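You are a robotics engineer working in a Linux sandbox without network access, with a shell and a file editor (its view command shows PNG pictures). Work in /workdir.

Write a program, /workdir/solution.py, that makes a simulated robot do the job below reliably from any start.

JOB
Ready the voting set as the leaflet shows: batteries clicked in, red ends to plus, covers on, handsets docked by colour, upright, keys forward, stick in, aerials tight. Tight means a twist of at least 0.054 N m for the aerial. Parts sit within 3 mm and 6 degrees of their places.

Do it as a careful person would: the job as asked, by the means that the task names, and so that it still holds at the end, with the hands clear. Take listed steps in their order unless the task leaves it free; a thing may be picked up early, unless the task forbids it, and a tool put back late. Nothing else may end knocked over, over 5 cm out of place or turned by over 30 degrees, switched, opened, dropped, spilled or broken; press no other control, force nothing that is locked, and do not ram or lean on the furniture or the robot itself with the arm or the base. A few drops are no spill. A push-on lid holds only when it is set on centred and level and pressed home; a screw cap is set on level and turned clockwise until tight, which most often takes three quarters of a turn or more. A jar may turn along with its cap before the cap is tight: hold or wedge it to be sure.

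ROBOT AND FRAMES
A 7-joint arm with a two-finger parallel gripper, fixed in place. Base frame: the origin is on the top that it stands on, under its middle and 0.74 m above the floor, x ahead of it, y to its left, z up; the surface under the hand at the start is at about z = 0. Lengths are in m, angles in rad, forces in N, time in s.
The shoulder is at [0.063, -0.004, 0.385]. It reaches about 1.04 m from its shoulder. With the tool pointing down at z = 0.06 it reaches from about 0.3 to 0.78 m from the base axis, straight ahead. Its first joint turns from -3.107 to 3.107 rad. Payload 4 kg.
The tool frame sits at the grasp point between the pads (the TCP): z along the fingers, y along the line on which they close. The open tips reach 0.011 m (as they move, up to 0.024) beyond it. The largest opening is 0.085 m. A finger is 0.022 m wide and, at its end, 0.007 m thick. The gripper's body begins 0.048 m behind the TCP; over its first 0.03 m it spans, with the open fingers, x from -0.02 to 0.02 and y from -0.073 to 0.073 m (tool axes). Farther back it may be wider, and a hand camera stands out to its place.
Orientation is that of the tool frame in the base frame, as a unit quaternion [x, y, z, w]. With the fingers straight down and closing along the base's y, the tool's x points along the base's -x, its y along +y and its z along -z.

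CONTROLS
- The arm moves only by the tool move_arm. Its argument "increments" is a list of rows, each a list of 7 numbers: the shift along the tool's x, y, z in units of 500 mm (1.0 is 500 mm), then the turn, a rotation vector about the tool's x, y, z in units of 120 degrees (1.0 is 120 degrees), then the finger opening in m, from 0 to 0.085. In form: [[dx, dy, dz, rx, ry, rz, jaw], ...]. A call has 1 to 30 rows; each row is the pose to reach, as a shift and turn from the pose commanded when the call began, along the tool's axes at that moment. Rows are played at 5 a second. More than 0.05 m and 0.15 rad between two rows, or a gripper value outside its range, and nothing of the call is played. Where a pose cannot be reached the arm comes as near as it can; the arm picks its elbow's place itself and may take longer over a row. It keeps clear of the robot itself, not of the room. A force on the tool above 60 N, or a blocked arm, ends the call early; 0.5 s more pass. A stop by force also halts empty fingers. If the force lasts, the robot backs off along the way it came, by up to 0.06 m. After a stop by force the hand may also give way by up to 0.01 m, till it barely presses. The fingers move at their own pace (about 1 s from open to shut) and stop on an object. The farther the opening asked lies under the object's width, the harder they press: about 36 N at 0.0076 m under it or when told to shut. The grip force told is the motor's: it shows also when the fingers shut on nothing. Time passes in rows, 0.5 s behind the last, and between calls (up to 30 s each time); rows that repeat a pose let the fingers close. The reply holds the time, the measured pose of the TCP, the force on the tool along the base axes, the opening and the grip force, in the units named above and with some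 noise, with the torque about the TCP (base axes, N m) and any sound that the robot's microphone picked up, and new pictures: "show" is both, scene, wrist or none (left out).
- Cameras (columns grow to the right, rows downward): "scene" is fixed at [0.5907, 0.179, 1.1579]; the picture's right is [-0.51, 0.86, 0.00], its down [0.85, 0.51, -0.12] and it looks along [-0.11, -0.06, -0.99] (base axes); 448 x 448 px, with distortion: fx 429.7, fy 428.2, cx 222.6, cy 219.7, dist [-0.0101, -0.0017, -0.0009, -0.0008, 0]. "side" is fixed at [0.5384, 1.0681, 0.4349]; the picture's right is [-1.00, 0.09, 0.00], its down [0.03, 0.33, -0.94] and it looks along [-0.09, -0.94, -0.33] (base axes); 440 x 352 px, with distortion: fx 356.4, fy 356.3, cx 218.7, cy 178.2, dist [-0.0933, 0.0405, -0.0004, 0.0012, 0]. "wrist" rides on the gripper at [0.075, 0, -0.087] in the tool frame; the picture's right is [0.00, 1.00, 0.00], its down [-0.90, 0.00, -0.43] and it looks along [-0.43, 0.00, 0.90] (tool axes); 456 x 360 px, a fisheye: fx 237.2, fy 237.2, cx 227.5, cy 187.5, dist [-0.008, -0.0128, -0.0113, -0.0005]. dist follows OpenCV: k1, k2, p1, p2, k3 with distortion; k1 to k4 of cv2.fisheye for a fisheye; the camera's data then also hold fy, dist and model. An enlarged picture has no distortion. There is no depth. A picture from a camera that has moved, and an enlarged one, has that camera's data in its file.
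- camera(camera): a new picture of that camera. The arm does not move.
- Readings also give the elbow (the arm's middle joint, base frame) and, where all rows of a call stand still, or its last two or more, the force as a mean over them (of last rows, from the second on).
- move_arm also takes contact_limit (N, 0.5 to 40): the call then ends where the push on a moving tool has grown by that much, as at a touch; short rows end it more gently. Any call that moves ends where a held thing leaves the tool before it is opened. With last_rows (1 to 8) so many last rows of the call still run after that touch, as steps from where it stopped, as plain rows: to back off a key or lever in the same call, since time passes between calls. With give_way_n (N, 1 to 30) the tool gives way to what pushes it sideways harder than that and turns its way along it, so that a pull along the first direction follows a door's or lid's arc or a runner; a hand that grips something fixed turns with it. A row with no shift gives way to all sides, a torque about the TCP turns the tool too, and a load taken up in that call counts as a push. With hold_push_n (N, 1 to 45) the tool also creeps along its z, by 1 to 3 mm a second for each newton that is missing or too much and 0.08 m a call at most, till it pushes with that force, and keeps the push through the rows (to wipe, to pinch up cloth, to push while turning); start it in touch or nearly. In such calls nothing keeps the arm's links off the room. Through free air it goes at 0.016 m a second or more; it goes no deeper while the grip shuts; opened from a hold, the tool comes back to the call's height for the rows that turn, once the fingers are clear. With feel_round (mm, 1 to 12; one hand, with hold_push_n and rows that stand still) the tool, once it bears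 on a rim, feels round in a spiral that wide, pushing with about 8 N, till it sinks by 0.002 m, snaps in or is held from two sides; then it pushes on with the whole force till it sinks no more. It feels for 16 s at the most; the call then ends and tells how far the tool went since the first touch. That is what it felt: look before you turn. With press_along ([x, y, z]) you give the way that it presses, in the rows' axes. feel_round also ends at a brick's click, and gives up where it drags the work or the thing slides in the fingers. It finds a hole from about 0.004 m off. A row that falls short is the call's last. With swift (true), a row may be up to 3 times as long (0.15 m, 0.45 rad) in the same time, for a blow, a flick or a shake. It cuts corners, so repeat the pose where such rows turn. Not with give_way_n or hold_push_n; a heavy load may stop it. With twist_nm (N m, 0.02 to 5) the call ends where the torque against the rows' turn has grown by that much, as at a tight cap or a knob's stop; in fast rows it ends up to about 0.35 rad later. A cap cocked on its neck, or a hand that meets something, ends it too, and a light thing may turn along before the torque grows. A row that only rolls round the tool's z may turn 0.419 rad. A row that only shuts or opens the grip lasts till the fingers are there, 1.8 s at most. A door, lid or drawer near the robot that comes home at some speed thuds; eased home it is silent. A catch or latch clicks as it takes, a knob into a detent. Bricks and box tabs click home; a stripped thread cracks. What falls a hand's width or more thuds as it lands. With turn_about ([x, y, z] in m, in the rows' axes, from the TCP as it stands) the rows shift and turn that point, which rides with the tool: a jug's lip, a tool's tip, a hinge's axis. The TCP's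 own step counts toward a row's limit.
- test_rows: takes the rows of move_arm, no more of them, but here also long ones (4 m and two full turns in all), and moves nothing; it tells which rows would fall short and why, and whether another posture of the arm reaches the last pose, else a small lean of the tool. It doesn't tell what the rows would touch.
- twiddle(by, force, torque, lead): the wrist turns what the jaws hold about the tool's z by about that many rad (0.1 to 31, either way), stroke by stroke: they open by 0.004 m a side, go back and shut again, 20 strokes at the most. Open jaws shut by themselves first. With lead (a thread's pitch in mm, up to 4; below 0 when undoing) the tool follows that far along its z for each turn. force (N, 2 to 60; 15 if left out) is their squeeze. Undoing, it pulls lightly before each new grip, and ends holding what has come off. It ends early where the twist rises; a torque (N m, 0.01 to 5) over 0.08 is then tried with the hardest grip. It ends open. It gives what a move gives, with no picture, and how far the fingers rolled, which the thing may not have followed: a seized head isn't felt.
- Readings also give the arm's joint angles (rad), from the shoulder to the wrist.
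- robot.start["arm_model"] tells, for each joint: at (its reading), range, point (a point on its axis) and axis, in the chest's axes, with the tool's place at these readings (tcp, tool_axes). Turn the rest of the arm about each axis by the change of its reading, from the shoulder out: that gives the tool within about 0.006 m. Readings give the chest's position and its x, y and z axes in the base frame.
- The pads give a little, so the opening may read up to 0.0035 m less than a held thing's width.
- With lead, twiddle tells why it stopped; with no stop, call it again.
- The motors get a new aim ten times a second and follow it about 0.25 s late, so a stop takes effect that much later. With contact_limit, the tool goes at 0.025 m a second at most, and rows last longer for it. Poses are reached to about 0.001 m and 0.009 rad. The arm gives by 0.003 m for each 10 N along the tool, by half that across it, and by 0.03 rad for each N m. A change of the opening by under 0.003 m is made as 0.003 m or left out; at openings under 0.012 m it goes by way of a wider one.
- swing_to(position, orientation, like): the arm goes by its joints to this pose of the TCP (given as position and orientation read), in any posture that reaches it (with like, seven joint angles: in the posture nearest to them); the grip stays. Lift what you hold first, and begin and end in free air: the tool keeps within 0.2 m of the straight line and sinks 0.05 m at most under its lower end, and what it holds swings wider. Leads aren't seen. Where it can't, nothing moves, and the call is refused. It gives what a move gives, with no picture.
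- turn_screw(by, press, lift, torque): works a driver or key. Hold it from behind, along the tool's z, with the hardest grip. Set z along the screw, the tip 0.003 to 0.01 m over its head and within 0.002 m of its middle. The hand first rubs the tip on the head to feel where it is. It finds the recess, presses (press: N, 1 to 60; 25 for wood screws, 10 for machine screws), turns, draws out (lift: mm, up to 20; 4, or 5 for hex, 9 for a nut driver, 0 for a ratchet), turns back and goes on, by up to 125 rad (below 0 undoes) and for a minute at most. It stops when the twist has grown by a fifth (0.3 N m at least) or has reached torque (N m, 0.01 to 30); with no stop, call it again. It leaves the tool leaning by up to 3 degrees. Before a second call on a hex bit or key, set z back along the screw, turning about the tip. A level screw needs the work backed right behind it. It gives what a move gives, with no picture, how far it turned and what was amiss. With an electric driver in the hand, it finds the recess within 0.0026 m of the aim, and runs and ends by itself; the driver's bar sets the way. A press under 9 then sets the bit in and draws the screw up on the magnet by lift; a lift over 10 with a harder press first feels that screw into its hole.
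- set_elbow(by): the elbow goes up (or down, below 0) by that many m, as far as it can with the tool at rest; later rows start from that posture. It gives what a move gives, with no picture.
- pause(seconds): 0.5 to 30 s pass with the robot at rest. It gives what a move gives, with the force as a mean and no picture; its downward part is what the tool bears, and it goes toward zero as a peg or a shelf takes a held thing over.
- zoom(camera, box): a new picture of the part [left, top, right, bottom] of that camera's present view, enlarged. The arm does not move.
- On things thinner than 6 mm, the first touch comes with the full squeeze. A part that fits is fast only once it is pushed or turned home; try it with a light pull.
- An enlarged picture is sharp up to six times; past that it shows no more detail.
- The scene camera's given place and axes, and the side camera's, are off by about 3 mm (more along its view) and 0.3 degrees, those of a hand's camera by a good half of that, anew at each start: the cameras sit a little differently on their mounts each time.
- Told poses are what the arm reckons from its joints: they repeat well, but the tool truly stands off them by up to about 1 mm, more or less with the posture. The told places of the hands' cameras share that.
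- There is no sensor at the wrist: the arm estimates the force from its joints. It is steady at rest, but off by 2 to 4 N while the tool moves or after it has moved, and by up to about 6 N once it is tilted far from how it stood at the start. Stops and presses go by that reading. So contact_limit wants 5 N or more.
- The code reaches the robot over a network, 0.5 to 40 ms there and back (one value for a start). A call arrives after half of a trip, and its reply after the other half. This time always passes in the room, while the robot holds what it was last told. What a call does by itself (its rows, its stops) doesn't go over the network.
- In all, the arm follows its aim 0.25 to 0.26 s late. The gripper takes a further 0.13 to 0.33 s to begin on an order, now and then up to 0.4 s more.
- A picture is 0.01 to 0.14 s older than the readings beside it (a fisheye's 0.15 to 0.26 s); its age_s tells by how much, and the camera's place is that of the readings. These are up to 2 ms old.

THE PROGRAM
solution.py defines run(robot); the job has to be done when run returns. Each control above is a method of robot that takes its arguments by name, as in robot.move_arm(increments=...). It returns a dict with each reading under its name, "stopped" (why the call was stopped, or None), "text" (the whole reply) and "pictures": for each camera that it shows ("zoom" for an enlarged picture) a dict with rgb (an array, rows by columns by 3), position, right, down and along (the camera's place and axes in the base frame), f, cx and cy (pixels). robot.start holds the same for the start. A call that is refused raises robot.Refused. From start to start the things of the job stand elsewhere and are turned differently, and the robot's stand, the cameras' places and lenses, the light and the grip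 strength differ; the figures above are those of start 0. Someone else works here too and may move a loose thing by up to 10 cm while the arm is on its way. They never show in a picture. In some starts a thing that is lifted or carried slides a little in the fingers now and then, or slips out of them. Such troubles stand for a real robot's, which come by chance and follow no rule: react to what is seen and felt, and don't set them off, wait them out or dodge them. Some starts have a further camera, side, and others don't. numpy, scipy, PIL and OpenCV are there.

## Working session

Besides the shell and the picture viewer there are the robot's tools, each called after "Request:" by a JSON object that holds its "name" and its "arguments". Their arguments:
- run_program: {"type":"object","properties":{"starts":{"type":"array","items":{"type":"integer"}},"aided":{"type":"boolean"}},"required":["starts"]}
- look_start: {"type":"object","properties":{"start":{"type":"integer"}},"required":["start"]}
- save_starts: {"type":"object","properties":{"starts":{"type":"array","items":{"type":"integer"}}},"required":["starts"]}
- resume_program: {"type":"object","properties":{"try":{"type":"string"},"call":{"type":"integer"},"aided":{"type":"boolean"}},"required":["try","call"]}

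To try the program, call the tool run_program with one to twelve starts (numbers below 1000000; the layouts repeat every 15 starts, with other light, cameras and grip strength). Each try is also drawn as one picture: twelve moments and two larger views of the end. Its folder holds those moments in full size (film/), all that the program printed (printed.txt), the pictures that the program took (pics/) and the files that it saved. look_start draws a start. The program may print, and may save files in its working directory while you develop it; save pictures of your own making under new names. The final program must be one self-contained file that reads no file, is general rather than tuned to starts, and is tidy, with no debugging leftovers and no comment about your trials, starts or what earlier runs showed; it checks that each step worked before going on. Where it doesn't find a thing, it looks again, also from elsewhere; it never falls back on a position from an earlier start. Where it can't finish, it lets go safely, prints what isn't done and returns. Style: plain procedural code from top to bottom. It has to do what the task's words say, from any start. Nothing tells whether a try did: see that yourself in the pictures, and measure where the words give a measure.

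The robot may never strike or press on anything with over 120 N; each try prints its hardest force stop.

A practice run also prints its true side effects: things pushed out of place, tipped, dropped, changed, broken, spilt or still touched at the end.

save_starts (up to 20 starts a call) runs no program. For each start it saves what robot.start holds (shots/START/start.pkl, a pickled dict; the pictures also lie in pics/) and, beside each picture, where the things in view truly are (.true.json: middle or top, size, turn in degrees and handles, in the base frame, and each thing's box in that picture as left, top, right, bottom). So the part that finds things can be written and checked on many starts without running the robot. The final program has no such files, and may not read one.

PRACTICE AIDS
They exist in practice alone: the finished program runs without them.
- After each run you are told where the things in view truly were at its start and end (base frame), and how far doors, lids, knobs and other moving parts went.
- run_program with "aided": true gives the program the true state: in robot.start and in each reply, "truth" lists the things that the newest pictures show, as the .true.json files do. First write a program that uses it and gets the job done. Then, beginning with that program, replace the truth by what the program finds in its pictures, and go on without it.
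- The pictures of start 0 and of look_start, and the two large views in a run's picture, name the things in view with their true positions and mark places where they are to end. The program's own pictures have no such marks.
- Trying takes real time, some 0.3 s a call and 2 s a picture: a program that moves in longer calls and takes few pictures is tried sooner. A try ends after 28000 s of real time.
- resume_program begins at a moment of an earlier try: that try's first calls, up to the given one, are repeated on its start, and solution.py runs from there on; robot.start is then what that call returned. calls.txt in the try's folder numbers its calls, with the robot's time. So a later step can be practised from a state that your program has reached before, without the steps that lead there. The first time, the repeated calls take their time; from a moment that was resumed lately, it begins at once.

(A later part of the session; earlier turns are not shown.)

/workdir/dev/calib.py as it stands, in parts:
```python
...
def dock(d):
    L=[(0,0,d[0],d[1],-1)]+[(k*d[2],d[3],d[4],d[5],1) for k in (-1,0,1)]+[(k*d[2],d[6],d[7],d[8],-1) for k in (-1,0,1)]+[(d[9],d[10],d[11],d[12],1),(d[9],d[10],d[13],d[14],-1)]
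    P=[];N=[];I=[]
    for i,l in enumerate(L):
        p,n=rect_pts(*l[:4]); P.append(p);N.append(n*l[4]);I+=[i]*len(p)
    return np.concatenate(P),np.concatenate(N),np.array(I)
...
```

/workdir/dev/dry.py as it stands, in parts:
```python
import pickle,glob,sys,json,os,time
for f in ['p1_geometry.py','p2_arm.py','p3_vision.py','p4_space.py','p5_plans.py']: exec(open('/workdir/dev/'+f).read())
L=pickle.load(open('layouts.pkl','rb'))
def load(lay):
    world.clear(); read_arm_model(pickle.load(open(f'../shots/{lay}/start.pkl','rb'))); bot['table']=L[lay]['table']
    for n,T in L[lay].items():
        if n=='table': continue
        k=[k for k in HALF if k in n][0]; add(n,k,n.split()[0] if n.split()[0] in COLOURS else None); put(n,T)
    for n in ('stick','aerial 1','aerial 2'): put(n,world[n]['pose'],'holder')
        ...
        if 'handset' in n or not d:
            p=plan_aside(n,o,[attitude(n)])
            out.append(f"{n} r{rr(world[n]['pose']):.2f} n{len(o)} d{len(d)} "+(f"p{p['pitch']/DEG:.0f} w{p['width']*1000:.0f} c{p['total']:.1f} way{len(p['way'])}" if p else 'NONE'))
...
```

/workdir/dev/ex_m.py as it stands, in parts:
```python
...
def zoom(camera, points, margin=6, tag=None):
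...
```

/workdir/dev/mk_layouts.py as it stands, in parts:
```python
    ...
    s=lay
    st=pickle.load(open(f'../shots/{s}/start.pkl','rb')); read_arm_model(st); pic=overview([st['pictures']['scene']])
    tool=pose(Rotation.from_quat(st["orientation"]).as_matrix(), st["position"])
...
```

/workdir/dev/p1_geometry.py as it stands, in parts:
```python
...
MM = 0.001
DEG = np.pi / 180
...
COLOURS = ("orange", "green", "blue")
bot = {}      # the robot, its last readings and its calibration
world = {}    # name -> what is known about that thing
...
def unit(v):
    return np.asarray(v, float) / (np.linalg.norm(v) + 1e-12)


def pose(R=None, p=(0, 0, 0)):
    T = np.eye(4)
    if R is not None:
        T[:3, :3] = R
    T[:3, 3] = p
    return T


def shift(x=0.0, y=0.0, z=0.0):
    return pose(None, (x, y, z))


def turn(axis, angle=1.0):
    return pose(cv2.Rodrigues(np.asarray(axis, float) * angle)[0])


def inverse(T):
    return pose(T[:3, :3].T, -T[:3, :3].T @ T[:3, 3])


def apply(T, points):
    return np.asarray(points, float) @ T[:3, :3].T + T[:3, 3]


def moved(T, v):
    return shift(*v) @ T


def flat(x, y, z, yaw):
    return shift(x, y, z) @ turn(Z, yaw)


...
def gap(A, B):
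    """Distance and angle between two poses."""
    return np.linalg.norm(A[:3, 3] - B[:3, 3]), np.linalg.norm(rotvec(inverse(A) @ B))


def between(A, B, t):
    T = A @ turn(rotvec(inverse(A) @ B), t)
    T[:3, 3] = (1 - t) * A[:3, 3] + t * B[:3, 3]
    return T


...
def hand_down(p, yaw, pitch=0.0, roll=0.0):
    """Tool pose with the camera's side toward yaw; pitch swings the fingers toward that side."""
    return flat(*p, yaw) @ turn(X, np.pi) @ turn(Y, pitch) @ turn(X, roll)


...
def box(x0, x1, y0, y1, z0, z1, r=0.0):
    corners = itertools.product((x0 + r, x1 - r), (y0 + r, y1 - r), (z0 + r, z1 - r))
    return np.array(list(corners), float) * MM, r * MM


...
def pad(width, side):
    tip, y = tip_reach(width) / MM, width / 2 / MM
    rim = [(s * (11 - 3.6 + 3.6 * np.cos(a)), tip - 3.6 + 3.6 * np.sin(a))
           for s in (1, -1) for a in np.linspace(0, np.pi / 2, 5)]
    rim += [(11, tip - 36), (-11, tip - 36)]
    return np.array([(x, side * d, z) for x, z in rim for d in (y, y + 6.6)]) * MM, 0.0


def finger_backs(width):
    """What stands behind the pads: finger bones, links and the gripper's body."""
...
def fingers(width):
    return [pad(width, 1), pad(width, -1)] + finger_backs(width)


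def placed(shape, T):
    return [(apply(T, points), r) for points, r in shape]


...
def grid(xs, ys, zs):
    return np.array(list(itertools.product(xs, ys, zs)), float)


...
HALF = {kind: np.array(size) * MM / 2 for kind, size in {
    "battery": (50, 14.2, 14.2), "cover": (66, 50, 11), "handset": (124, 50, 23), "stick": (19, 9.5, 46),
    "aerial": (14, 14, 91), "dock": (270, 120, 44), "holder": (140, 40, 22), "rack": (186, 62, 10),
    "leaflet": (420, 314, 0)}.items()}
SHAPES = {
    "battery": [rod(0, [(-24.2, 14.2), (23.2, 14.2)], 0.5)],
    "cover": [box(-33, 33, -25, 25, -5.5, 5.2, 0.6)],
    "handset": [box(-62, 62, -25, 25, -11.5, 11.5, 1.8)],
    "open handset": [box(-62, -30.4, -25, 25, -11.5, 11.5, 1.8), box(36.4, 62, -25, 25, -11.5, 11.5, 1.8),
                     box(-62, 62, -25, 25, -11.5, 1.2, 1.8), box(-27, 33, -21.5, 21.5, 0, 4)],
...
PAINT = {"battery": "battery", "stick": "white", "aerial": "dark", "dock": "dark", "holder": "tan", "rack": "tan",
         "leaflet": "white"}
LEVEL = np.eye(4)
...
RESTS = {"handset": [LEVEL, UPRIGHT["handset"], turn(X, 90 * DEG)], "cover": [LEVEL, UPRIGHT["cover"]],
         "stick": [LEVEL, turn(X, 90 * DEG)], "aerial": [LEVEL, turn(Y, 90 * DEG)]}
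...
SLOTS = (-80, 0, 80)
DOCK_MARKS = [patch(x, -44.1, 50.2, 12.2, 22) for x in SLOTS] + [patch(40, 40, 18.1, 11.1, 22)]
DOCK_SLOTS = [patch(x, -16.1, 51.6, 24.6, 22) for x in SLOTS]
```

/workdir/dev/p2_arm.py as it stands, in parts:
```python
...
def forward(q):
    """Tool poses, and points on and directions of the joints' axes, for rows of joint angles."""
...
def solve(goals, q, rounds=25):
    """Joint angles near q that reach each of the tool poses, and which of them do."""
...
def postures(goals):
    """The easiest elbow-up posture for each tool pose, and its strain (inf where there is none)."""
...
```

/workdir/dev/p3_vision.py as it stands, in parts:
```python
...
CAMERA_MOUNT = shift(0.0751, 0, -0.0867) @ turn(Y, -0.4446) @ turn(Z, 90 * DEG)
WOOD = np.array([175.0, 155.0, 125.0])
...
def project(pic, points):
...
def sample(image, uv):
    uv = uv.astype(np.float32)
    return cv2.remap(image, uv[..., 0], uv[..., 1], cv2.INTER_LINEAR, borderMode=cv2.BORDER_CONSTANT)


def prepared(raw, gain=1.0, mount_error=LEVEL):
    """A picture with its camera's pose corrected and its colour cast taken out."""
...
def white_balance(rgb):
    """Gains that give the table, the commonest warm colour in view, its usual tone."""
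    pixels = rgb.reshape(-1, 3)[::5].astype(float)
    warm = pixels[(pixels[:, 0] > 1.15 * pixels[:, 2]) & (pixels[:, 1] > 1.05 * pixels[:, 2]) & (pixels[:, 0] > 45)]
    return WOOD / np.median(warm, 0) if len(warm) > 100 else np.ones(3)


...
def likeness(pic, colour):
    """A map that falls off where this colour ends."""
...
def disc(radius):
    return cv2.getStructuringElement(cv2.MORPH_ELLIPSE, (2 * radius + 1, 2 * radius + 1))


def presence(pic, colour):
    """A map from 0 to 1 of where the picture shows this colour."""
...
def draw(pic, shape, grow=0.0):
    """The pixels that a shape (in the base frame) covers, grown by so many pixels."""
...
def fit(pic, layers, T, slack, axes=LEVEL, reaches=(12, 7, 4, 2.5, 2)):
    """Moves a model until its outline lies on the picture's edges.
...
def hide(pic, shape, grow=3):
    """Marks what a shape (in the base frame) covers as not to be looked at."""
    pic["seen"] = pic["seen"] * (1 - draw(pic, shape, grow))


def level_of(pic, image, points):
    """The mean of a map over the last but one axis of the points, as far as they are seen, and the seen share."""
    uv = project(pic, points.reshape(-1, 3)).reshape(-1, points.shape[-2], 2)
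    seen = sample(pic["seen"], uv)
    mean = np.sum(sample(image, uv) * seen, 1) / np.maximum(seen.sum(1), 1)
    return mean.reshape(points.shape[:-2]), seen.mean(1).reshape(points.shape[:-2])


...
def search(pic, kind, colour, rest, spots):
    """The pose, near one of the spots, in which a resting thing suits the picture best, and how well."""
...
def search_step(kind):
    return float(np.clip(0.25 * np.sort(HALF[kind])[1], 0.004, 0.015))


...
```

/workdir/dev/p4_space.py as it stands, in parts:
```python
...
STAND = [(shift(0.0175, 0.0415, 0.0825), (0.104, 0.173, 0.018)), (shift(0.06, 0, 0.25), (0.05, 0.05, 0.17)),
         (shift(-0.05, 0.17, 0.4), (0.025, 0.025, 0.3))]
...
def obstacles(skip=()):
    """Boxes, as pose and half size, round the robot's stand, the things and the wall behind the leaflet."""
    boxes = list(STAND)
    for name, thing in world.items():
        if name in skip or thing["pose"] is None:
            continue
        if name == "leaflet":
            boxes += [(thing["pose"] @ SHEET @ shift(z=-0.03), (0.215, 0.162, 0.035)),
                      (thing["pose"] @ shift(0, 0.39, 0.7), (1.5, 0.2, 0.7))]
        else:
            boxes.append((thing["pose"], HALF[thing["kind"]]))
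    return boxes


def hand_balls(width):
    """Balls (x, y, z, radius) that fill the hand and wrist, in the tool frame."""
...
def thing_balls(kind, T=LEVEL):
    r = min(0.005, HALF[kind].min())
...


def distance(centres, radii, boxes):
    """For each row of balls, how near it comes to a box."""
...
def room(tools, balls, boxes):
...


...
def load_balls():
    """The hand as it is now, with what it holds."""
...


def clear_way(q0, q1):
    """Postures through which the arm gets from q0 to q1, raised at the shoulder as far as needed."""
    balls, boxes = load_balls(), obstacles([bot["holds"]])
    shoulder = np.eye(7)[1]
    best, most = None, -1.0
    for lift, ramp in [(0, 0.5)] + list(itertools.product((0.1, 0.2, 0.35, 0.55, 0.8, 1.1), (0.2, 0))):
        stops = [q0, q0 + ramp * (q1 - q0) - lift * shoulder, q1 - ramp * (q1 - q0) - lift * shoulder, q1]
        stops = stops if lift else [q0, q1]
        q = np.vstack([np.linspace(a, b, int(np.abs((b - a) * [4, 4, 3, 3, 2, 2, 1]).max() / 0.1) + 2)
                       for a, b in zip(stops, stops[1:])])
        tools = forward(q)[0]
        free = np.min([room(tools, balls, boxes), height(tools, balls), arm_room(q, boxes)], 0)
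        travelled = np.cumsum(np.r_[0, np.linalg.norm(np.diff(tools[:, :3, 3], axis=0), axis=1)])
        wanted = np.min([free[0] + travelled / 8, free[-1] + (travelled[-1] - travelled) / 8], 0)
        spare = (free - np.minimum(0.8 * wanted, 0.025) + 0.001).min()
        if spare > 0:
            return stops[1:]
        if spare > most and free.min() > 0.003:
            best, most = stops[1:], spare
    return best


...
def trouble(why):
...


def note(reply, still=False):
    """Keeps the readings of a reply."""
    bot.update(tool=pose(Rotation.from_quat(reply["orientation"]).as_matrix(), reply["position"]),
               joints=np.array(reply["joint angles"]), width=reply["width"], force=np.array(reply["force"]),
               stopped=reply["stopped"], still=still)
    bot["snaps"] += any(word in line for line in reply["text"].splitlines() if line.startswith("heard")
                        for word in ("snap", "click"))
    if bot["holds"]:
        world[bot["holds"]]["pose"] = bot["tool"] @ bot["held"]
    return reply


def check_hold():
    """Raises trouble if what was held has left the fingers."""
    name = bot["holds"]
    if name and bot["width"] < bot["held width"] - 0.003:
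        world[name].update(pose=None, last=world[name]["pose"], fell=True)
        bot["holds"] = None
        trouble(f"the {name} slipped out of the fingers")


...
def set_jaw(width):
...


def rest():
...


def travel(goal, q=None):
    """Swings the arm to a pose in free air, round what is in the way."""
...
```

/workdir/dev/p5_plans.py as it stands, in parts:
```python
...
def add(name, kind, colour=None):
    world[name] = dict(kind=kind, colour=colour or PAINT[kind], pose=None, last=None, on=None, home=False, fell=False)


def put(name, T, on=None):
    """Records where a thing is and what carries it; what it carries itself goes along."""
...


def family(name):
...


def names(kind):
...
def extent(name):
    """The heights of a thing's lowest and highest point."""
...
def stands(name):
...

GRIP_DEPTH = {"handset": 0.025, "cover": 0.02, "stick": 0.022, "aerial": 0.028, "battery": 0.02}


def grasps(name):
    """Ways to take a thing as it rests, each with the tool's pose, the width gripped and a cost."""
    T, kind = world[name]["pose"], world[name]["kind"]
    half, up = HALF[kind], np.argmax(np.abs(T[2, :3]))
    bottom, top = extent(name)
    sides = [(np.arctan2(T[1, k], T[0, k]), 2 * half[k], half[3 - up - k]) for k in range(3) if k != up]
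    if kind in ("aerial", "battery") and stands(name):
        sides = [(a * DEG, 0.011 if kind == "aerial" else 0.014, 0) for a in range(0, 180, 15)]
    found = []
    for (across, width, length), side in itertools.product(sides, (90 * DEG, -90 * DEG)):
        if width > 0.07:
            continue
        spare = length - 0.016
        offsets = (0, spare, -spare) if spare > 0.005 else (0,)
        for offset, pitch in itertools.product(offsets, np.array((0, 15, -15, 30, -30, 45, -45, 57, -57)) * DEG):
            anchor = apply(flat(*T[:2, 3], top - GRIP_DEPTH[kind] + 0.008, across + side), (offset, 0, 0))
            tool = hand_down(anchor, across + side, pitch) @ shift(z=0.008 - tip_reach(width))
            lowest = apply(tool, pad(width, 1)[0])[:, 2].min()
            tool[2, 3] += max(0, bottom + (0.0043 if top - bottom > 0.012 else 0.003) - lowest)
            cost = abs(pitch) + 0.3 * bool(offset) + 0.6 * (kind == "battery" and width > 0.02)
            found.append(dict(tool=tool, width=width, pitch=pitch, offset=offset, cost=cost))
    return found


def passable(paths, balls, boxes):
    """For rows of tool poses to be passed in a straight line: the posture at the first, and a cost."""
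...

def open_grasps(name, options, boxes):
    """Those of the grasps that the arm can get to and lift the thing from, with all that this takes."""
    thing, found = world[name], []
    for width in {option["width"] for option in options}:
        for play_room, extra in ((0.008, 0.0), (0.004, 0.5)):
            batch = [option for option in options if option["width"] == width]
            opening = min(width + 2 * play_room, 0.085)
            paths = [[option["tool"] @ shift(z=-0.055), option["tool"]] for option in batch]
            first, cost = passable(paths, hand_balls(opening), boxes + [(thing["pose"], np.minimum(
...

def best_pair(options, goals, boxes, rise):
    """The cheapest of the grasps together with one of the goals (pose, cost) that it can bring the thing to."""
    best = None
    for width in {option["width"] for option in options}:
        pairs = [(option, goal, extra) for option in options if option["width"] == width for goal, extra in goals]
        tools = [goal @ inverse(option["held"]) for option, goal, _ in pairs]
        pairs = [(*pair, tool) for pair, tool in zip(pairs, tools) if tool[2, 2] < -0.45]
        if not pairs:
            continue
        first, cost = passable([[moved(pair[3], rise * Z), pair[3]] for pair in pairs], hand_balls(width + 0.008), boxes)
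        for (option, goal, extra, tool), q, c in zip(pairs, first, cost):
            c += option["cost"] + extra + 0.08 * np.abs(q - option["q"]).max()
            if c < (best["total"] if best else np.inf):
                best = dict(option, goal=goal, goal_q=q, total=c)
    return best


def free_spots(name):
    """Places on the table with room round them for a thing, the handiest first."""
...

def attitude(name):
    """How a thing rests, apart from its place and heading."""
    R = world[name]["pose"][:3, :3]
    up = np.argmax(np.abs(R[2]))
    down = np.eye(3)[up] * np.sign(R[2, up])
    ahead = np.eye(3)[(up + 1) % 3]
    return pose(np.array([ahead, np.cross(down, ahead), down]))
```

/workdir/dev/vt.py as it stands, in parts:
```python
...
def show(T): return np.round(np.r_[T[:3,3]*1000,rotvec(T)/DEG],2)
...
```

View /workdir/a.png

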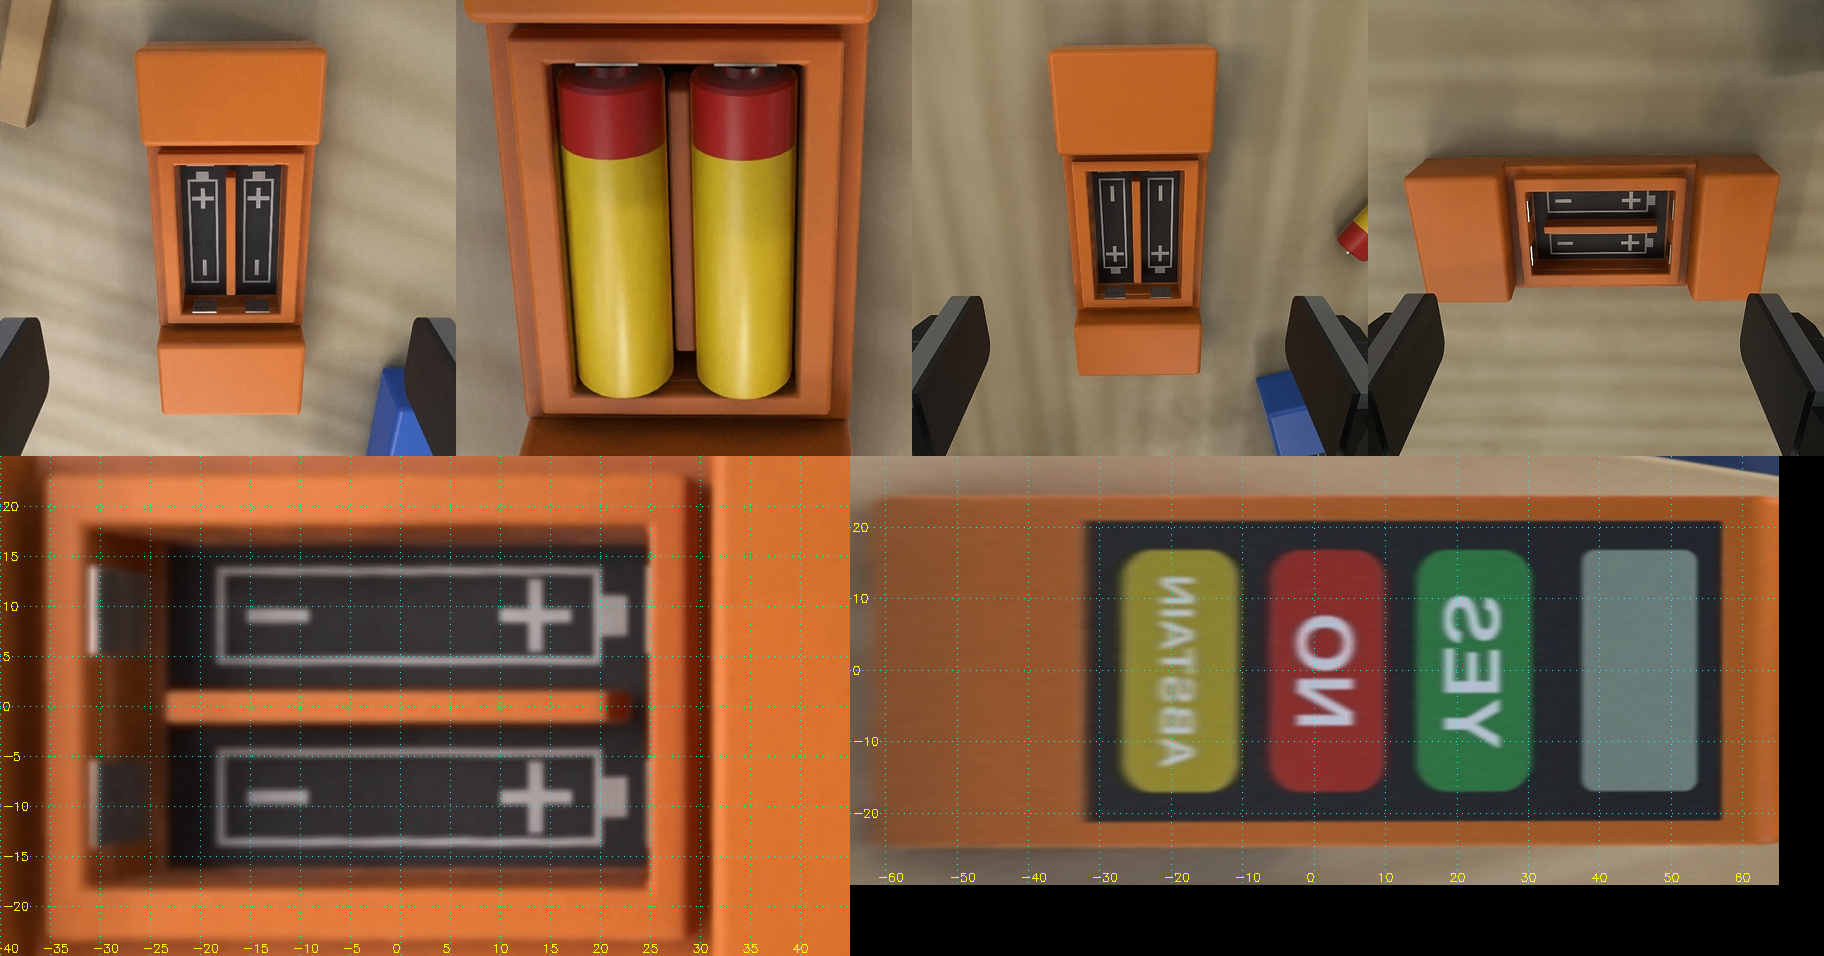

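```bash
cd /workdir/dev; python3 - <<'E'
s=open('p4_space.py').read()
s=s.replace('''        else:
            boxes.append((thing["pose"], HALF[thing["kind"]]))
''','''        elif thing["kind"] == "aerial":
            boxes += [(thing["pose"], (0.004, 0.004, 0.0455)), (thing["pose"] @ shift(z=-0.015), (0.006, 0.006, 0.03))]
        elif thing["on"] not in names("handset"):
            boxes.append((thing["pose"], HALF[thing["kind"]]))
''')
s=s.replace("balls, boxes = load_balls(), obstacles([bot[\"holds\"]])","balls, boxes = load_balls(), obstacles(family(bot[\"holds\"]))")
s=s.replace('''        world[bot["holds"]]["pose"] = bot["tool"] @ bot["held"]
''','''        put(bot["holds"], bot["tool"] @ bot["held"])
''')
s=s.replace('''        world[name].update(pose=None, last=world[name]["pose"], fell=True)
''','''        world[name].update(pose=None, fell=True)
''')
open('p4_space.py','w').write(s)
s=open('p5_plans.py').read()
s=s.replace('''GRIP_DEPTH = {"handset": 0.025, "cover": 0.02, "stick": 0.022, "aerial": 0.028, "battery": 0.02}
''','''GRIP_DEPTHS = {"handset": (0.025, 0.014), "cover": (0.02,), "stick": (0.022, 0.015), "aerial": (0.028,),
               "battery": (0.02,)}
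''')
s=s.replace('''        for offset, pitch in itertools.product(offsets, np.array((0, 15, -15, 30, -30, 45, -45, 57, -57)) * DEG):
            anchor = apply(flat(*T[:2, 3], top - GRIP_DEPTH[kind] + 0.008, across + side), (offset, 0, 0))
''','''        pitches = np.array((0, 15, -15, 30, -30, 45, -45, 57, -57)) * DEG
        for offset, pitch, depth in itertools.product(offsets, pitches, GRIP_DEPTHS[kind]):
            anchor = apply(flat(*T[:2, 3], top - depth + 0.008, across + side), (offset, 0, 0))
''')
s=s.replace('''            cost = abs(pitch) + 0.3 * bool(offset) + 0.6 * (kind == "battery" and width > 0.02)
''','''            cost = abs(pitch) + 0.3 * bool(offset) + 0.6 * (depth < GRIP_DEPTHS[kind][0])
            cost += 0.6 * (kind == "battery" and width > 0.02) + 0.2 * (width > 0.06)
''')
a=s.index('def open_grasps'); b=s.index('def best_pair')
s=s[:a]+'''def way_out(name, grasp, boxes):
    """Shifts that lift a gripped thing clear: straight up, or first out from under the robot's stand."""
    back = -unit(grasp["tool"][:3, 2] * [1, 1, 0]) * (grasp["pitch"] != 0)
    hand, load = hand_balls(grasp["width"]), thing_balls(world[name]["kind"], grasp["held"])
    around = obstacles(family(name) + [world[name]["on"]])
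    for way in [[0.06 * Z]] + [[z * Z, z * Z + 0.06 * back, 0.06 * Z + 0.08 * back] for z in (0.03, 0.012)]:
        stops = [moved(grasp["tool"], v) for v in way]
        tools = [between(a, b, t) for a, b in zip([grasp["tool"]] + stops, stops) for t in (0.34, 0.67, 1)]
        if room(tools, hand, boxes).min() > 0.001 and room(tools[1:], load, around).min() > 0.002:
            if solve(stops[-1:], grasp["q"][None])[1][0]:
                return way
    return None


def open_grasps(name, options, boxes):
    """Those of the grasps that the arm can get to and lift the thing from, the easiest first."""
    thing, found = world[name], []
    core = [(thing["pose"], HALF[thing["kind"]] - 0.004)]
    for width in {option["width"] for option in options}:
        batch = [option for option in options if option["width"] == width]
        paths = [[option["tool"] @ shift(z=-0.055), option["tool"]] for option in batch]
        openings = (width + 0.016, width + 0.008)
        firsts, costs = zip(*[passable(paths, hand_balls(opening), boxes + core) for opening in openings])
        costs = np.array(costs) + [[0], [0.4]]
        for i, (option, k) in enumerate(zip(batch, costs.argmin(0))):
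            if costs[k, i] < np.inf:
                cost = option["cost"] + costs[k, i] + 0.1 * np.abs(firsts[k][i] - bot["joints"]).max()
                found.append(dict(option, opening=openings[k], hover=paths[i][0], q=firsts[k][i], cost=cost,
                                  held=inverse(option["tool"]) @ thing["pose"]))
    found = [dict(grasp, way=way_out(name, grasp, boxes)) for grasp in sorted(found, key=lambda g: g["cost"])[:40]]
    return [grasp for grasp in found if grasp["way"]]


'''+s[b:]
open('p5_plans.py','w').write(s)
E
sed -i "s/bot\['table'\]=L\[lay\]\['table'\]/bot['table']=L[lay]['table']; bot['joints']=bot['at']/" dry.py
(python3 dry.py 0 3 4 5 6 > o1.txt &) ; python3 dry.py 7 13 1 2 8 12 > o2.txt; sleep 5; cat o1.txt o2.txt | tr '|' '\n' | grep -E "stick|NONE|way3|^[0-9]"
```

```text
0 8s blue handset r0.19 n16 d0 p30 w50 c1.1 way1 
 green handset r0.15 n12 d0 p-30 w50 c1.2 way3 
 stick r0.25 n22 d0 p15 w10 c1.0 way1
3 7s blue handset r0.23 n38 d0 p30 w50 c1.0 way1 
4 7s battery 1 r0.26 n33 d0 p-15 w14 c0.5 way1 
 stick r0.80 n6 d0 p15 w10 c1.4 way1
5 7s green handset r0.73 n26 d0 p0 w50 c0.6 way1 
 stick r0.80 n6 d0 p15 w10 c1.1 way1
6 8s green handset r0.20 n38 d0 p-30 w50 c0.8 way1 
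 stick r0.25 n18 d0 p-15 w10 c1.0 way1
7 8s green handset r0.26 n40 d0 p-15 w50 c0.6 way1 
 stick r0.24 n16 d0 p-45 w19 c1.2 way1
13 8s green handset r0.18 n24 d0 p-30 w50 c0.9 way3 
 stick r0.24 n22 d0 p15 w10 c0.9 way1
1 7s blue handset r0.21 n20 d0 p-15 w50 c0.8 way1 
2 8s green handset r0.23 n38 d0 p15 w50 c0.8 way1 
8 8s green handset r0.15 n20 d0 p-30 w50 c1.0 way1 
12 8s green handset r0.14 n28 d0 p-30 w50 c1.0 way1 
```

```bash
cd /workdir/dev; cat > p6_looking.py <<'E'


# ---------------------------------------------------------------- finding things

SURE = {"leaflet": 0.55, "dock": 0.7, "handset": 0.68, "cover": 0.72, "battery": 0.55, "rack": 0.45, "holder": 0.42,
        "stick": 0.55, "aerial": 0.55}
CLOSE_REACHES = (20, 12, 7, 4, 2.5, 2)


def shape_of(name):
    thing = world[name]
    is_open = thing["kind"] == "handset" and not world[f"{thing['colour']} cover"]["home"]
    return SHAPES["open handset" if is_open else thing["kind"]]


def body_of(name):
    return placed(shape_of(name), world[name]["pose"])


def layers_of(name):
    layers = [(shape_of(name), PAINT.get(world[name]["kind"], world[name]["colour"]))]
    return layers + [(DOCK_MARKS, "bright"), (DOCK_SLOTS, "dark")] if name == "dock" else layers


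def robot_shape(q):
    """The outline of the arm in a posture, and of its stand."""
    (tool,), (points,), _ = forward(q[None])
    shape = [(points[[1, 3]], 0.06), (points[[3, 5]], 0.06), (np.array([points[5], apply(tool, -0.1 * Z)]), 0.052)]
    shape += placed(fingers(bot["width"]) + [box(30, 105, -50, 50, -185, -80), box(-70, -30, -20, 20, -130, -80)], tool)
    return shape + [(apply(T, grid((-1, 1), (-1, 1), (-1, 1)) * half), 0.0) for T, half in STAND[:3]]


def scene_picture(raw):
    pic = prepared(raw)
    pic["pose"] = moved(pic["pose"], bot["scene error"])
    hide(pic, robot_shape(bot["joints"]), 2)
    return pic


def hand_picture(raw):
    pic = prepared(raw, bot["gain"], bot["mount error"])
    if raw.get("model") == "fisheye":
        rows, columns = np.indices(pic["seen"].shape)
        pic["seen"] *= np.hypot(columns - pic["cx"], rows - pic["cy"]) < 0.97 * pic["f"]
    hide(pic, placed(fingers(bot["width"]), bot["tool"]), 4)
    return pic


def wide_view():
    rest()
    return hand_picture(bot["robot"].camera(camera="wrist")["pictures"]["wrist"])


def close_up(points):
    """An enlarged picture of these points from the hand's camera."""
    rest()
    view = dict(bot["robot"].start["pictures"]["wrist"], pose=bot["tool"] @ CAMERA_MOUNT)
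    uv = project(view, points)
    middle, half = (uv.min(0) + uv.max(0)) / 2, np.clip(np.ptp(uv, axis=0).max() / 2 + 14, 30, 150)
    size = np.array(view["rgb"].shape[1::-1])
    middle = np.clip(middle, half, size - half)
    frame = [int(v) for v in (*(middle - half), *(middle + half))]
    return hand_picture(bot["robot"].zoom(camera="wrist", box=frame)["pictures"]["zoom"])


def from_above(pics):
    """Joins pictures taken from one point into an evenly lit view of the table from straight above."""
    eye, pitch = pics[0]["pose"][:3, 3], 0.0015
    xs, ys = np.meshgrid(np.arange(-0.3, 1.1, pitch), np.arange(0.8, -0.8, -pitch))
    ground = np.column_stack([xs.ravel(), ys.ravel(), np.zeros(xs.size)])
    total, cover, seen = 0, 0, 0
    for pic in pics:
        uv = project(pic, ground).reshape(*xs.shape, 2)
        total = total + sample(pic["rgb"].astype(np.float32), uv)
        cover = cover + sample(np.ones_like(pic["seen"]), uv)
        seen = seen + sample(pic["seen"], uv)
    rgb = total / np.maximum(cover, 0.01)[..., None]
    view = dict(position=eye, right=X, down=-Y, along=-Z, f=eye[2] / pitch, rgb=rgb,
                cx=(eye[0] + 0.3) / pitch, cy=(0.8 - eye[1]) / pitch)
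    gain = white_balance(rgb * (seen > 0.99)[..., None])
    wood = presence(prepared(view, gain), "table") * (seen > 0.99)
    light, weight = (cv2.GaussianBlur(cv2.resize(m, None, fx=0.1, fy=0.1, interpolation=cv2.INTER_AREA), (0, 0), 3)
                     for m in (rgb * np.float32(gain) * wood[..., None], wood))
    light = cv2.resize((light + 0.01 * WOOD) / (weight[..., None] + 0.01), rgb.shape[1::-1])
    pic = prepared(view, gain * WOOD / light)
    pic["seen"] = (seen > 0.99).astype(np.float32)
    pic["table"] = np.zeros_like(pic["seen"])
    wood = cv2.morphologyEx((wood > 0.5).astype(np.uint8), cv2.MORPH_OPEN, disc(4))
    count, labels, stats, _ = cv2.connectedComponentsWithStats(wood)
    if count > 1:
        large = 1 + np.flatnonzero(stats[1:, 4] > 0.1 * stats[1:, 4].max())
        cv2.fillConvexPoly(pic["table"], cv2.convexHull(cv2.findNonZero(np.isin(labels, large).astype(np.uint8))), 1)
    return pic


def spots_on(pic, mask, step):
    """Points of the table's plane, a step apart, that a mask of the picture covers."""
    xs, ys = np.arange(-0.25, 1.05, step), np.arange(-0.75, 0.75, step)
    spots = grid(xs, ys, (0,))
    return spots[sample(mask, project(pic, spots).reshape(len(xs), len(ys), 2)).ravel() > 0.5]


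def spots_round(T, floor, radius, step):
    span = np.arange(-radius, radius + 1e-6, step)
    return grid(span + T[0, 3], span + T[1, 3], (floor,))


def shade(pic, name):
    """A copy of the picture without what stands in front of a thing or could be taken for it."""
    pic, thing = dict(pic), world[name]
    eye = pic["pose"][:3, 3]
    targets = apply(thing["pose"], grid((-1, 0, 1), (-1, 0, 1), (-1, 0, 1)) * HALF[thing["kind"]])
    rays = (eye + np.linspace(0.2, 0.96, 30)[:, None, None] * (targets - eye)).reshape(1, -1, 3)
    for other, near in world.items():
        if other in (name, thing["on"], "leaflet") or near["pose"] is None or near["on"] in names("handset"):
            continue
        if np.min(apply(inverse(pic["pose"]), body_of(other)[0][0])[:, 2]) < 0.01:
            continue
        if near["colour"] == thing["colour"] or distance(rays, 0.002, [(near["pose"], HALF[near["kind"]])])[0] < 0:
            hide(pic, body_of(other), 3)
    return pic


def find(pic, name, spots, rests, reaches=(4, 2.5, 2)):
    """Where, among the spots, the picture shows a thing in one of these attitudes; None if nowhere."""
    thing = world[name]
    kind = thing["kind"]
    T, score = max((search(pic, kind, thing["colour"], rest, spots) for rest in rests), key=lambda found: found[1])
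    if score < SURE[kind]:
        return None
    if kind == "leaflet":
        return fit(pic, layers_of(name), T, (0.02, 0.02, 0, 0, 0, 0.1), reaches=(16, 10, 6, 3))[0]
    T = fit(pic, layers_of(name)[:1], T, (0.005, 0.005, 0, 0, 0, 0.1), reaches=reaches)[0]
    twin = pose(turn(Z, np.pi)[:3, :3] @ T[:3, :3], T[:3, 3])
    if kind == "dock":
        return max(T, twin, key=lambda D: stripes(pic, D).max(1).sum())
    if kind in ("battery", "aerial") or thing["last"] is None:
        return T
    return min(T, twin, key=lambda option: gap(option, thing["last"])[1])


def stripes(pic, dock):
    """How much of each colour (rows) shows on the stripe before each slot (columns)."""
    points = np.array([apply(dock, grid(np.arange(-18, 19, 6) + x, (-46, -42), (22,)) * MM) for x in SLOTS])
    return np.array([level_of(pic, presence(pic, colour), points)[0] for colour in COLOURS])


def spot(pic, wanted):
    """Looks for the wanted things in a view from above; returns those that it does not show."""
    for name, thing in world.items():
        if thing["pose"] is not None and not any(name in family(other) for other in wanted):
            hide(pic, body_of(name))
    missing = []
    for name in wanted:
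        thing = world[name]
        spots = spots_on(pic, pic["table"], search_step(thing["kind"]))
        T = find(pic, name, spots, RESTS.get(thing["kind"], [LEVEL]) if thing["fell"] else [attitude(thing["last"])])
        if T is None:
            missing.append(name)
            continue
        if name == "dock" and "slots" not in bot:
            levels = stripes(pic, T)
            order = max(itertools.permutations(range(3)), key=lambda order: levels[range(3), order].sum())
            bot["slots"] = {colour: SLOTS[k] * MM for colour, k in zip(COLOURS, order)}
        if name == "holder" and thing["last"] is None:
            thing["pose"] = T
            put("stick", T @ shift(0, 0, 0.024), "holder")
            for aerial, x in zip(names("aerial"), (-0.05, 0.05)):
                put(aerial, T @ shift(x, 0, 0.0385), "holder")
        put(name, T)
        for member in family(name):
            hide(pic, body_of(member))
    return missing


def park(points):
    """Lifts the arm to where it hides the fewest of these points from the scene camera."""
    view = prepared(bot["robot"].start["pictures"]["scene"])
    uv = project(view, points)[None]
    goals = [flat(0.06, 0, 0, a) @ hand_down((0.32, 0, 0.45), 0) for a in np.arange(-120, 121, 15) * DEG]
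    q, cost = postures(goals)
    cost += [np.mean(sample(draw(view, robot_shape(posture)), uv)) * 100 for posture in q]
    k = np.argmin(cost + 1.5 * np.abs(q[:, 0] - bot["joints"][0]))
    travel(goals[k], q[k])
    rest()


def scene_view():
    rows, columns = bot["robot"].start["pictures"]["scene"]["rgb"].shape[:2]
    tiles = [[x, y, x + columns // 2 + 4, y + rows // 2 + 4] for x in (0, columns // 2 - 4) for y in (0, rows // 2 - 4)]
    return from_above([scene_picture(bot["robot"].zoom(camera="scene", box=tile)["pictures"]["zoom"]) for tile in tiles])


def survey():
    """Finds all that stands on its own: with the scene camera and the arm aside, then from the hand."""
    wanted = [name for name, thing in world.items() if thing["on"] is None and name != bot["holds"]
              and (thing["last"] is not None or thing["kind"] not in ("stick", "aerial"))
              and (name != "leaflet" or thing["pose"] is None)]
    unseen = bot["table"]
    for _ in range(2):
        park(unseen)
        pic = scene_view()
        inner = spots_on(pic, cv2.erode(pic["table"], disc(50)), 0.02)
        bot["table"] = np.unique(np.vstack([bot["table"], inner]), axis=0)
        unseen = np.vstack([bot["table"][:1], spots_on(pic, pic["table"] * (1 - pic["seen"]), 0.02)])
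        wanted = spot(pic, wanted)
        if not wanted:
            return
    views = [flat(0.06, 0, 0, a) @ hand_down((r, 0, 0.26), 0, pitch)
             for a in np.arange(-100, 101, 40) * DEG for r, pitch in ((0.34, 0), (0.66, 25 * DEG))]
    last = world[wanted[0]]["last"]
    for view in sorted(views, key=lambda T: gap(T, bot["tool"] if last is None else last)[0]):
        (q,), (cost,) = passable([[view, view]], hand_balls(0.085) + [0, 0, 0, 0.03], obstacles())
        if wanted and cost < np.inf and np.linalg.norm(bot["table"][:, :2] - view[:2, 3], axis=1).min() < 0.1:
            travel(view, q)
            wanted = spot(from_above([wide_view()]), wanted)
    for name in wanted:
        world[name]["pose"] = None


def look_around():
    """Checks that the things near the hand are where they were, and follows any that has been moved."""
    wide = wide_view()
    for name, thing in world.items():
        if thing["pose"] is None or thing["on"] or name in (bot["holds"], "leaflet"):
            continue
        T, kind = thing["pose"], thing["kind"]
        if distance(bot["tool"][None, None, :3, 3], 0, [(T, HALF[kind])])[0] > 0.2:
            continue
        pic, floor, how = shade(wide, name), extent(name)[0], attitude(T)
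        top = apply(T @ inverse(how), grid((-0.6, 0, 0.6), (-0.6, 0, 0.6), (0.5,)) * (np.abs(how[:3, :3]) @ HALF[kind]))
        (bare,), (seen,) = level_of(pic, presence(pic, "table"), top[None])
        if seen < 0.6:
            continue
        step = search_step(kind)
        found = find(pic, name, spots_round(T, floor, 3 * step, step), [how], (6, 4, 2.5, 2))
        if found is None and bare > 0.5 and kind not in ("rack", "holder"):
            found = find(pic, name, spots_round(T, 0, 0.12, step), [how], (6, 4, 2.5, 2))
            if found is None:
                thing["pose"] = None
                trouble(f"the {name} is no longer where it was")
        if found is not None:
            put(name, found)


def top_mark(pic, name, T):
    """How clearly a handset in this pose shows the marks that tell its top end."""
    def strongest(colour, xs, ys, z):
        points = np.array([apply(T, grid((x,), ys, (z,)) * MM) for x in xs])
        levels, seen = level_of(pic, likeness(pic, colour), points)
        return levels.max() if seen.min() > 0.3 else np.nan

    cells = [world[other] for other in family(name) if world[other]["kind"] == "battery"]
    if apply(inverse(T), pic["pose"][:3, 3])[2] < 0:
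        return strongest("dark", (-30, -29), (-19, 19), -11.5) + strongest("dark", (54, 55), (-19, 19), -11.5)
    if world[f"{world[name]['colour']} cover"]["home"]:
        return sum(strongest("dark", x + np.arange(-1, 1.1, 0.2), range(-20, 21, 2), 11.5) for x in (-30.2, 36.2))
    if cells:
        return strongest("red", (21, 23), [cell["seat"][1, 3] / MM + y for cell in cells for y in (-2, 0, 2)], 6.5)
    return strongest("bright", np.arange(13, 15.7, 0.4), (-11.8, -11, -7, -6.2, 6.2, 7, 11, 11.8), -6.5)


def locate(name, near=None):
    """Measures a resting thing, or the part of it near a point, in an enlarged picture."""
    thing = world[name]
    if thing["pose"] is None:
        trouble(f"the {name} has not been found")
    points = np.vstack([part for part, _ in body_of(name)])
    if near is not None:
        points = apply(thing["pose"], np.clip(apply(inverse(thing["pose"]), near) + grid((-0.07, 0.07), (-0.07, 0.07), (0,)),
                                              -HALF[thing["kind"]], HALF[thing["kind"]]))
    pic = shade(close_up(points), name)
    lean = 0.02 * (thing["kind"] == "aerial" and stands(name))
    T, share = fit(pic, layers_of(name), thing["pose"], (0.004, 0.004, 0.0006, lean, lean, 0.05), reaches=CLOSE_REACHES)
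    if share < 0.35:
        trouble(f"the {name} does not show clearly")
    if thing["kind"] == "handset":
        twin = T @ turn(Z, np.pi)
        lead = top_mark(pic, name, T) - top_mark(pic, name, twin)
        if abs(lead) > 0.05:
            thing["top known"] = True
        if lead < -0.05:
            T = fit(pic, layers_of(name), twin, (0.002, 0.002, 0.0003, 0, 0, 0.02))[0]
    put(name, T, thing["on"])
    return pic


def regard():
    """Measures how the held thing sits between the pads, in which it can slide and pivot."""
    name = bot["holds"]
    pic = shade(close_up(np.vstack([part for part, _ in body_of(name)])), name)
    slack = (0.004, 0.0003, 0.002, 0.004, 0.12, 0.004)
    T, share = fit(pic, layers_of(name), world[name]["pose"], slack, bot["tool"], (30,) + CLOSE_REACHES)
    if share < 0.35:
        trouble(f"the {name} has moved in the fingers")
    bot["held"] = inverse(bot["tool"]) @ T
    put(name, T)


def calibrate():
    """Over bare table, takes the hand camera's colour cast and, from the finger pads, its true seat."""
    spots = free_spots("stick")
    if not spots:
        trouble("there is no free place on the table")
    travel(hand_down(spots[0] + 0.15 * Z, np.arctan2(spots[0][1], spots[0][0] - 0.06)))
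    set_jaw(0.085)
    bot["gain"] = white_balance(wide_view()["rgb"])
    pads, eye = [pad(bot["width"], 1), pad(bot["width"], -1)], CAMERA_MOUNT[:3, 3]
    pic = close_up(apply(bot["tool"], np.vstack([points for points, _ in pads])))
    pic.update(pose=CAMERA_MOUNT, seen=np.ones_like(pic["seen"]))
    hide(pic, finger_backs(bot["width"]), 4)
    T, share = fit(pic, [(placed(pads, shift(*-eye)), "dark")], shift(*eye), [0.003] * 3 + [0.005] * 3,
                   reaches=CLOSE_REACHES)
    if share > 0.4:
        bot["mount error"] = inverse(CAMERA_MOUNT) @ inverse(T @ shift(*-eye)) @ CAMERA_MOUNT


def align_scene():
    """Takes the scene camera's error from where the hand's camera finds the dock."""
    before = world["dock"]["pose"]
    views = [before @ hand_down((0, 0, 0.25), a * 90 * DEG, 15 * DEG) for a in range(4)]
    q, cost = passable([[view, view] for view in views], hand_balls(0.085) + [0, 0, 0, 0.01], obstacles())
    if cost.min() < np.inf:
        travel(views[cost.argmin()], q[cost.argmin()])
        pic = wide_view()
        T = find(pic, "dock", spots_round(before, 0, 0.03, 0.015), [LEVEL], (6, 4, 2.5, 2))
        if T is not None and gap(T, before)[0] < 0.025:
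            bot["scene error"] = T[:3, 3] - before[:3, 3]
            for name, thing in world.items():
                if thing["on"] is None and thing["pose"] is not None:
                    put(name, moved(thing["pose"], bot["scene error"]))
E
python3 - <<'E'
s=open('/workdir/dev/p5_plans.py').read()
a=s.index('def attitude')
s=s[:a]+'''def attitude(T):
    """How a thing in this pose rests, apart from its place and heading."""
    if T is None:
        return LEVEL
    k = np.argmax(np.abs(T[2, :3]))
    up, ahead = np.eye(3)[k] * np.sign(T[2, k]), np.eye(3)[(k + 1) % 3]
    return pose(np.array([ahead, np.cross(up, ahead), up]))
'''
s=s.replace('''    world[name] = dict(kind=kind, colour=colour or PAINT[kind], pose=None, last=None, on=None, home=False, fell=False)''','''    world[name] = dict(kind=kind, colour=colour, pose=None, last=None, on=None, home=False, fell=False)''')
open('/workdir/dev/p5_plans.py','w').write(s)
s=open('/workdir/dev/dry.py').read()
s=s.replace("attitude(n)","attitude(world[n]['pose'])").replace("else None); put","else PAINT[k]); put")
open('/workdir/dev/dry.py','w').write(s)
E
```

```text
(no output)
```

```bash
cd /workdir; grep -A12 -m2 "^twiddle" runs/011_start8/log.txt | cut -c1-420 | head -16; echo ....; cut -c1-500 runs/012_start8/log.txt | tail -32 | grep -v "^elbow\|^chest\|^joint\|^width\|^grip\|^force\|^torque\|^orien\|^posi\|^clock"
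```

```text
twiddle t 104.9 [476.2, -120.8, 135.9] F [0.0, -1.0, -0.9] M [-0.03, -0.11, -0.09] w 0.0176 0.0  ['fingers rolled: 6.283', 'strokes: 3']
359]
orientation: [0.392, 0.92, -0.003, 0.002]
force: [0.0, -1.0, -0.9]
mean force: [-0.14, -1.13, -1.66]
torque: [-0.03, -0.11, -0.09]
width: 0.0176
grip_force: 0.0
joint angles: [0.281, 0.838, 0.869, 1.922, -0.883, 0.815, -2.866]
elbow: [0.3661, 0.08, 0.663]
chest position: [-0.0001, -0.0001, 0.3847]
chest axes: [[1.0, 0.0, 0.0], [0.0, 1.0, 0.0], [0.0, 0.0, 1.0]]
fingers rolled: 6.283
--
twiddle t 136.9 [476.0, -120.7, 134.8] F [-2.0, -0.1, -1.1] M [-0.16, -0.38, -0.21] w 0.0176 0.1  ['fingers rolled: 6.283', 'strokes: 3']
48]
....
 step t 268.2 [531.8, -67.7, 113.4] F [0.1, -1.0, -0.7] M [0.06, -0.19, 0.01] w 0.0 32.3  
 step t 268.9 [531.4, -67.6, 112.4] F [0.0, -1.1, -0.3] M [0.08, -0.19, 0.01] w 0.0 32.3  
 step t 269.6 [531.5, -67.6, 111.3] F [0.2, -1.3, -0.1] M [0.14, -0.22, -0.07] w 0.0 32.1  
 step t 270.3 [531.7, -67.7, 111.3] F [0.0, -1.3, 1.7] M [0.14, -0.24, -0.09] w 0.0 32.3  
 step t 271.1 [531.5, -67.7, 111.2] F [-0.1, -1.5, 2.4] M [0.15, -0.23, -0.08] w 0.0 31.4  
 step t 271.8 [531.7, -67.8, 111.2] F [-0.4, -1.5, 4.3] M [0.16, -0.19, -0.09] w 0.0 32.1  
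 step t 272.5 [532.2, -67.9, 111.2] F [-0.9, -1.7, 6.1] M [0.13, -0.22, -0.07] w 0.0 32.0  
 step t 273.2 [532.1, -67.8, 111.0] F [-1.0, -1.9, 7.8] M [0.15, -0.22, -0.06] w 0.0 32.0  
 step t 274.0 [532.6, -67.9, 110.8] F [-1.5, -1.9, 9.7] M [0.11, -0.26, -0.11] w 0.0 31.9  
 step t 274.7 [533.1, -68.1, 110.4] F [-1.6, -2.0, 11.3] M [0.1, -0.25, -0.1] w 0.0 32.1  
 step t 275.4 [533.1, -67.9, 110.2] F [-2.0, -2.2, 13.8] M [0.08, -0.22, -0.13] w 0.0 32.5  
 step t 276.1 [533.8, -68.5, 109.9] F [-2.1, -1.5, 14.5] M [0.04, -0.19, -0.07] w 0.0 34.2  
 step t 276.9 [533.6, -68.2, 109.9] F [-2.6, -2.3, 15.3] M [0.06, -0.14, -0.07] w 0.0 33.8  
 step t 277.6 [533.6, -68.2, 109.9] F [-3.2, -2.4, 17.3] M [0.07, -0.13, -0.08] w 0.0 33.6  
 step t 278.3 [533.8, -68.2, 109.8] F [-3.7, -2.4, 19.2] M [0.07, -0.12, -0.06] w 0.0 34.0  
 step t 279.0 [534.2, -68.3, 109.5] F [-3.0, -1.2, 20.2] M [0.1, -0.13, -0.08] w 0.0 33.8  
 step t 279.8 [534.3, -68.6, 109.3] F [-4.1, -1.1, 22.6] M [0.11, -0.12, -0.05] w 0.0 33.8  
 step t 280.5 [534.3, -68.6, 109.3] F [-3.9, -1.6, 24.3] M [0.11, -0.11, -0.05] w 0.0 33.7  
 step t 281.2 [534.4, -68.6, 109.2] F [-4.5, -1.6, 26.3] M [0.12, -0.09, -0.04] w 0.0 33.9  
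 step t 281.9 [534.6, -68.7, 109.2] F [-4.9, -1.6, 28.2] M [0.12, -0.07, -0.04] w 0.0 34.4  
 step t 282.7 [534.8, -68.9, 109.1] F [-5.5, -1.5, 30.1] M [0.11, -0.04, -0.01] w 0.0 33.9  
 step t 283.4 [534.9, -69.0, 109.3] F [-5.2, -1.6, 30.1] M [0.11, -0.05, -0.01] w 0.0 33.7  
 step t 284.1 [535.1, -69.2, 109.2] F [-6.1, -1.5, 32.5] M [0.13, -0.03, 0.0] w 0.0 33.7  
 step t 284.8 [535.1, -69.1, 109.2] F [-5.9, -1.9, 33.7] M [0.11, -0.04, 0.01] w 0.0 33.7  
 step t 285.6 [535.2, -69.1, 109.2] F [-6.5, -1.8, 35.7] M [0.12, -0.02, 0.0] w 0.0 33.5  
 step t 286.3 [535.2, -69.0, 109.2] F [-7.2, -1.8, 37.8] M [0.13, 0.01, -0.01] w 0.0 33.9  
 step t 287.0 [535.2, -69.0, 109.1] F [-7.8, -1.6, 39.9] M [0.14, 0.02, 0.0] w 0.0 34.2  
 step t 287.7 [535.3, -68.9, 109.1] F [-8.5, -1.5, 41.8] M [0.13, 0.04, -0.01] w 0.0 33.8  
 step t 288.5 [535.3, -68.8, 109.1] F [-9.0, -1.4, 43.8] M [0.15, 0.07, 0.0] w 0.0 34.1  
 step t 289.2 [535.4, -68.8, 109.1] F [-9.7, -1.3, 45.7] M [0.14, 0.08, 0.01] w 0.0 33.8  
 step t 289.9 [535.4, -68.7, 109.0] F [-10.3, -1.3, 47.8] M [0.14, 0.11, 0.03] w 0.0 34.1  
   truth [([0.533, -0.066, 0.063], -135.0, 1, [0.04, 0.086])]
```

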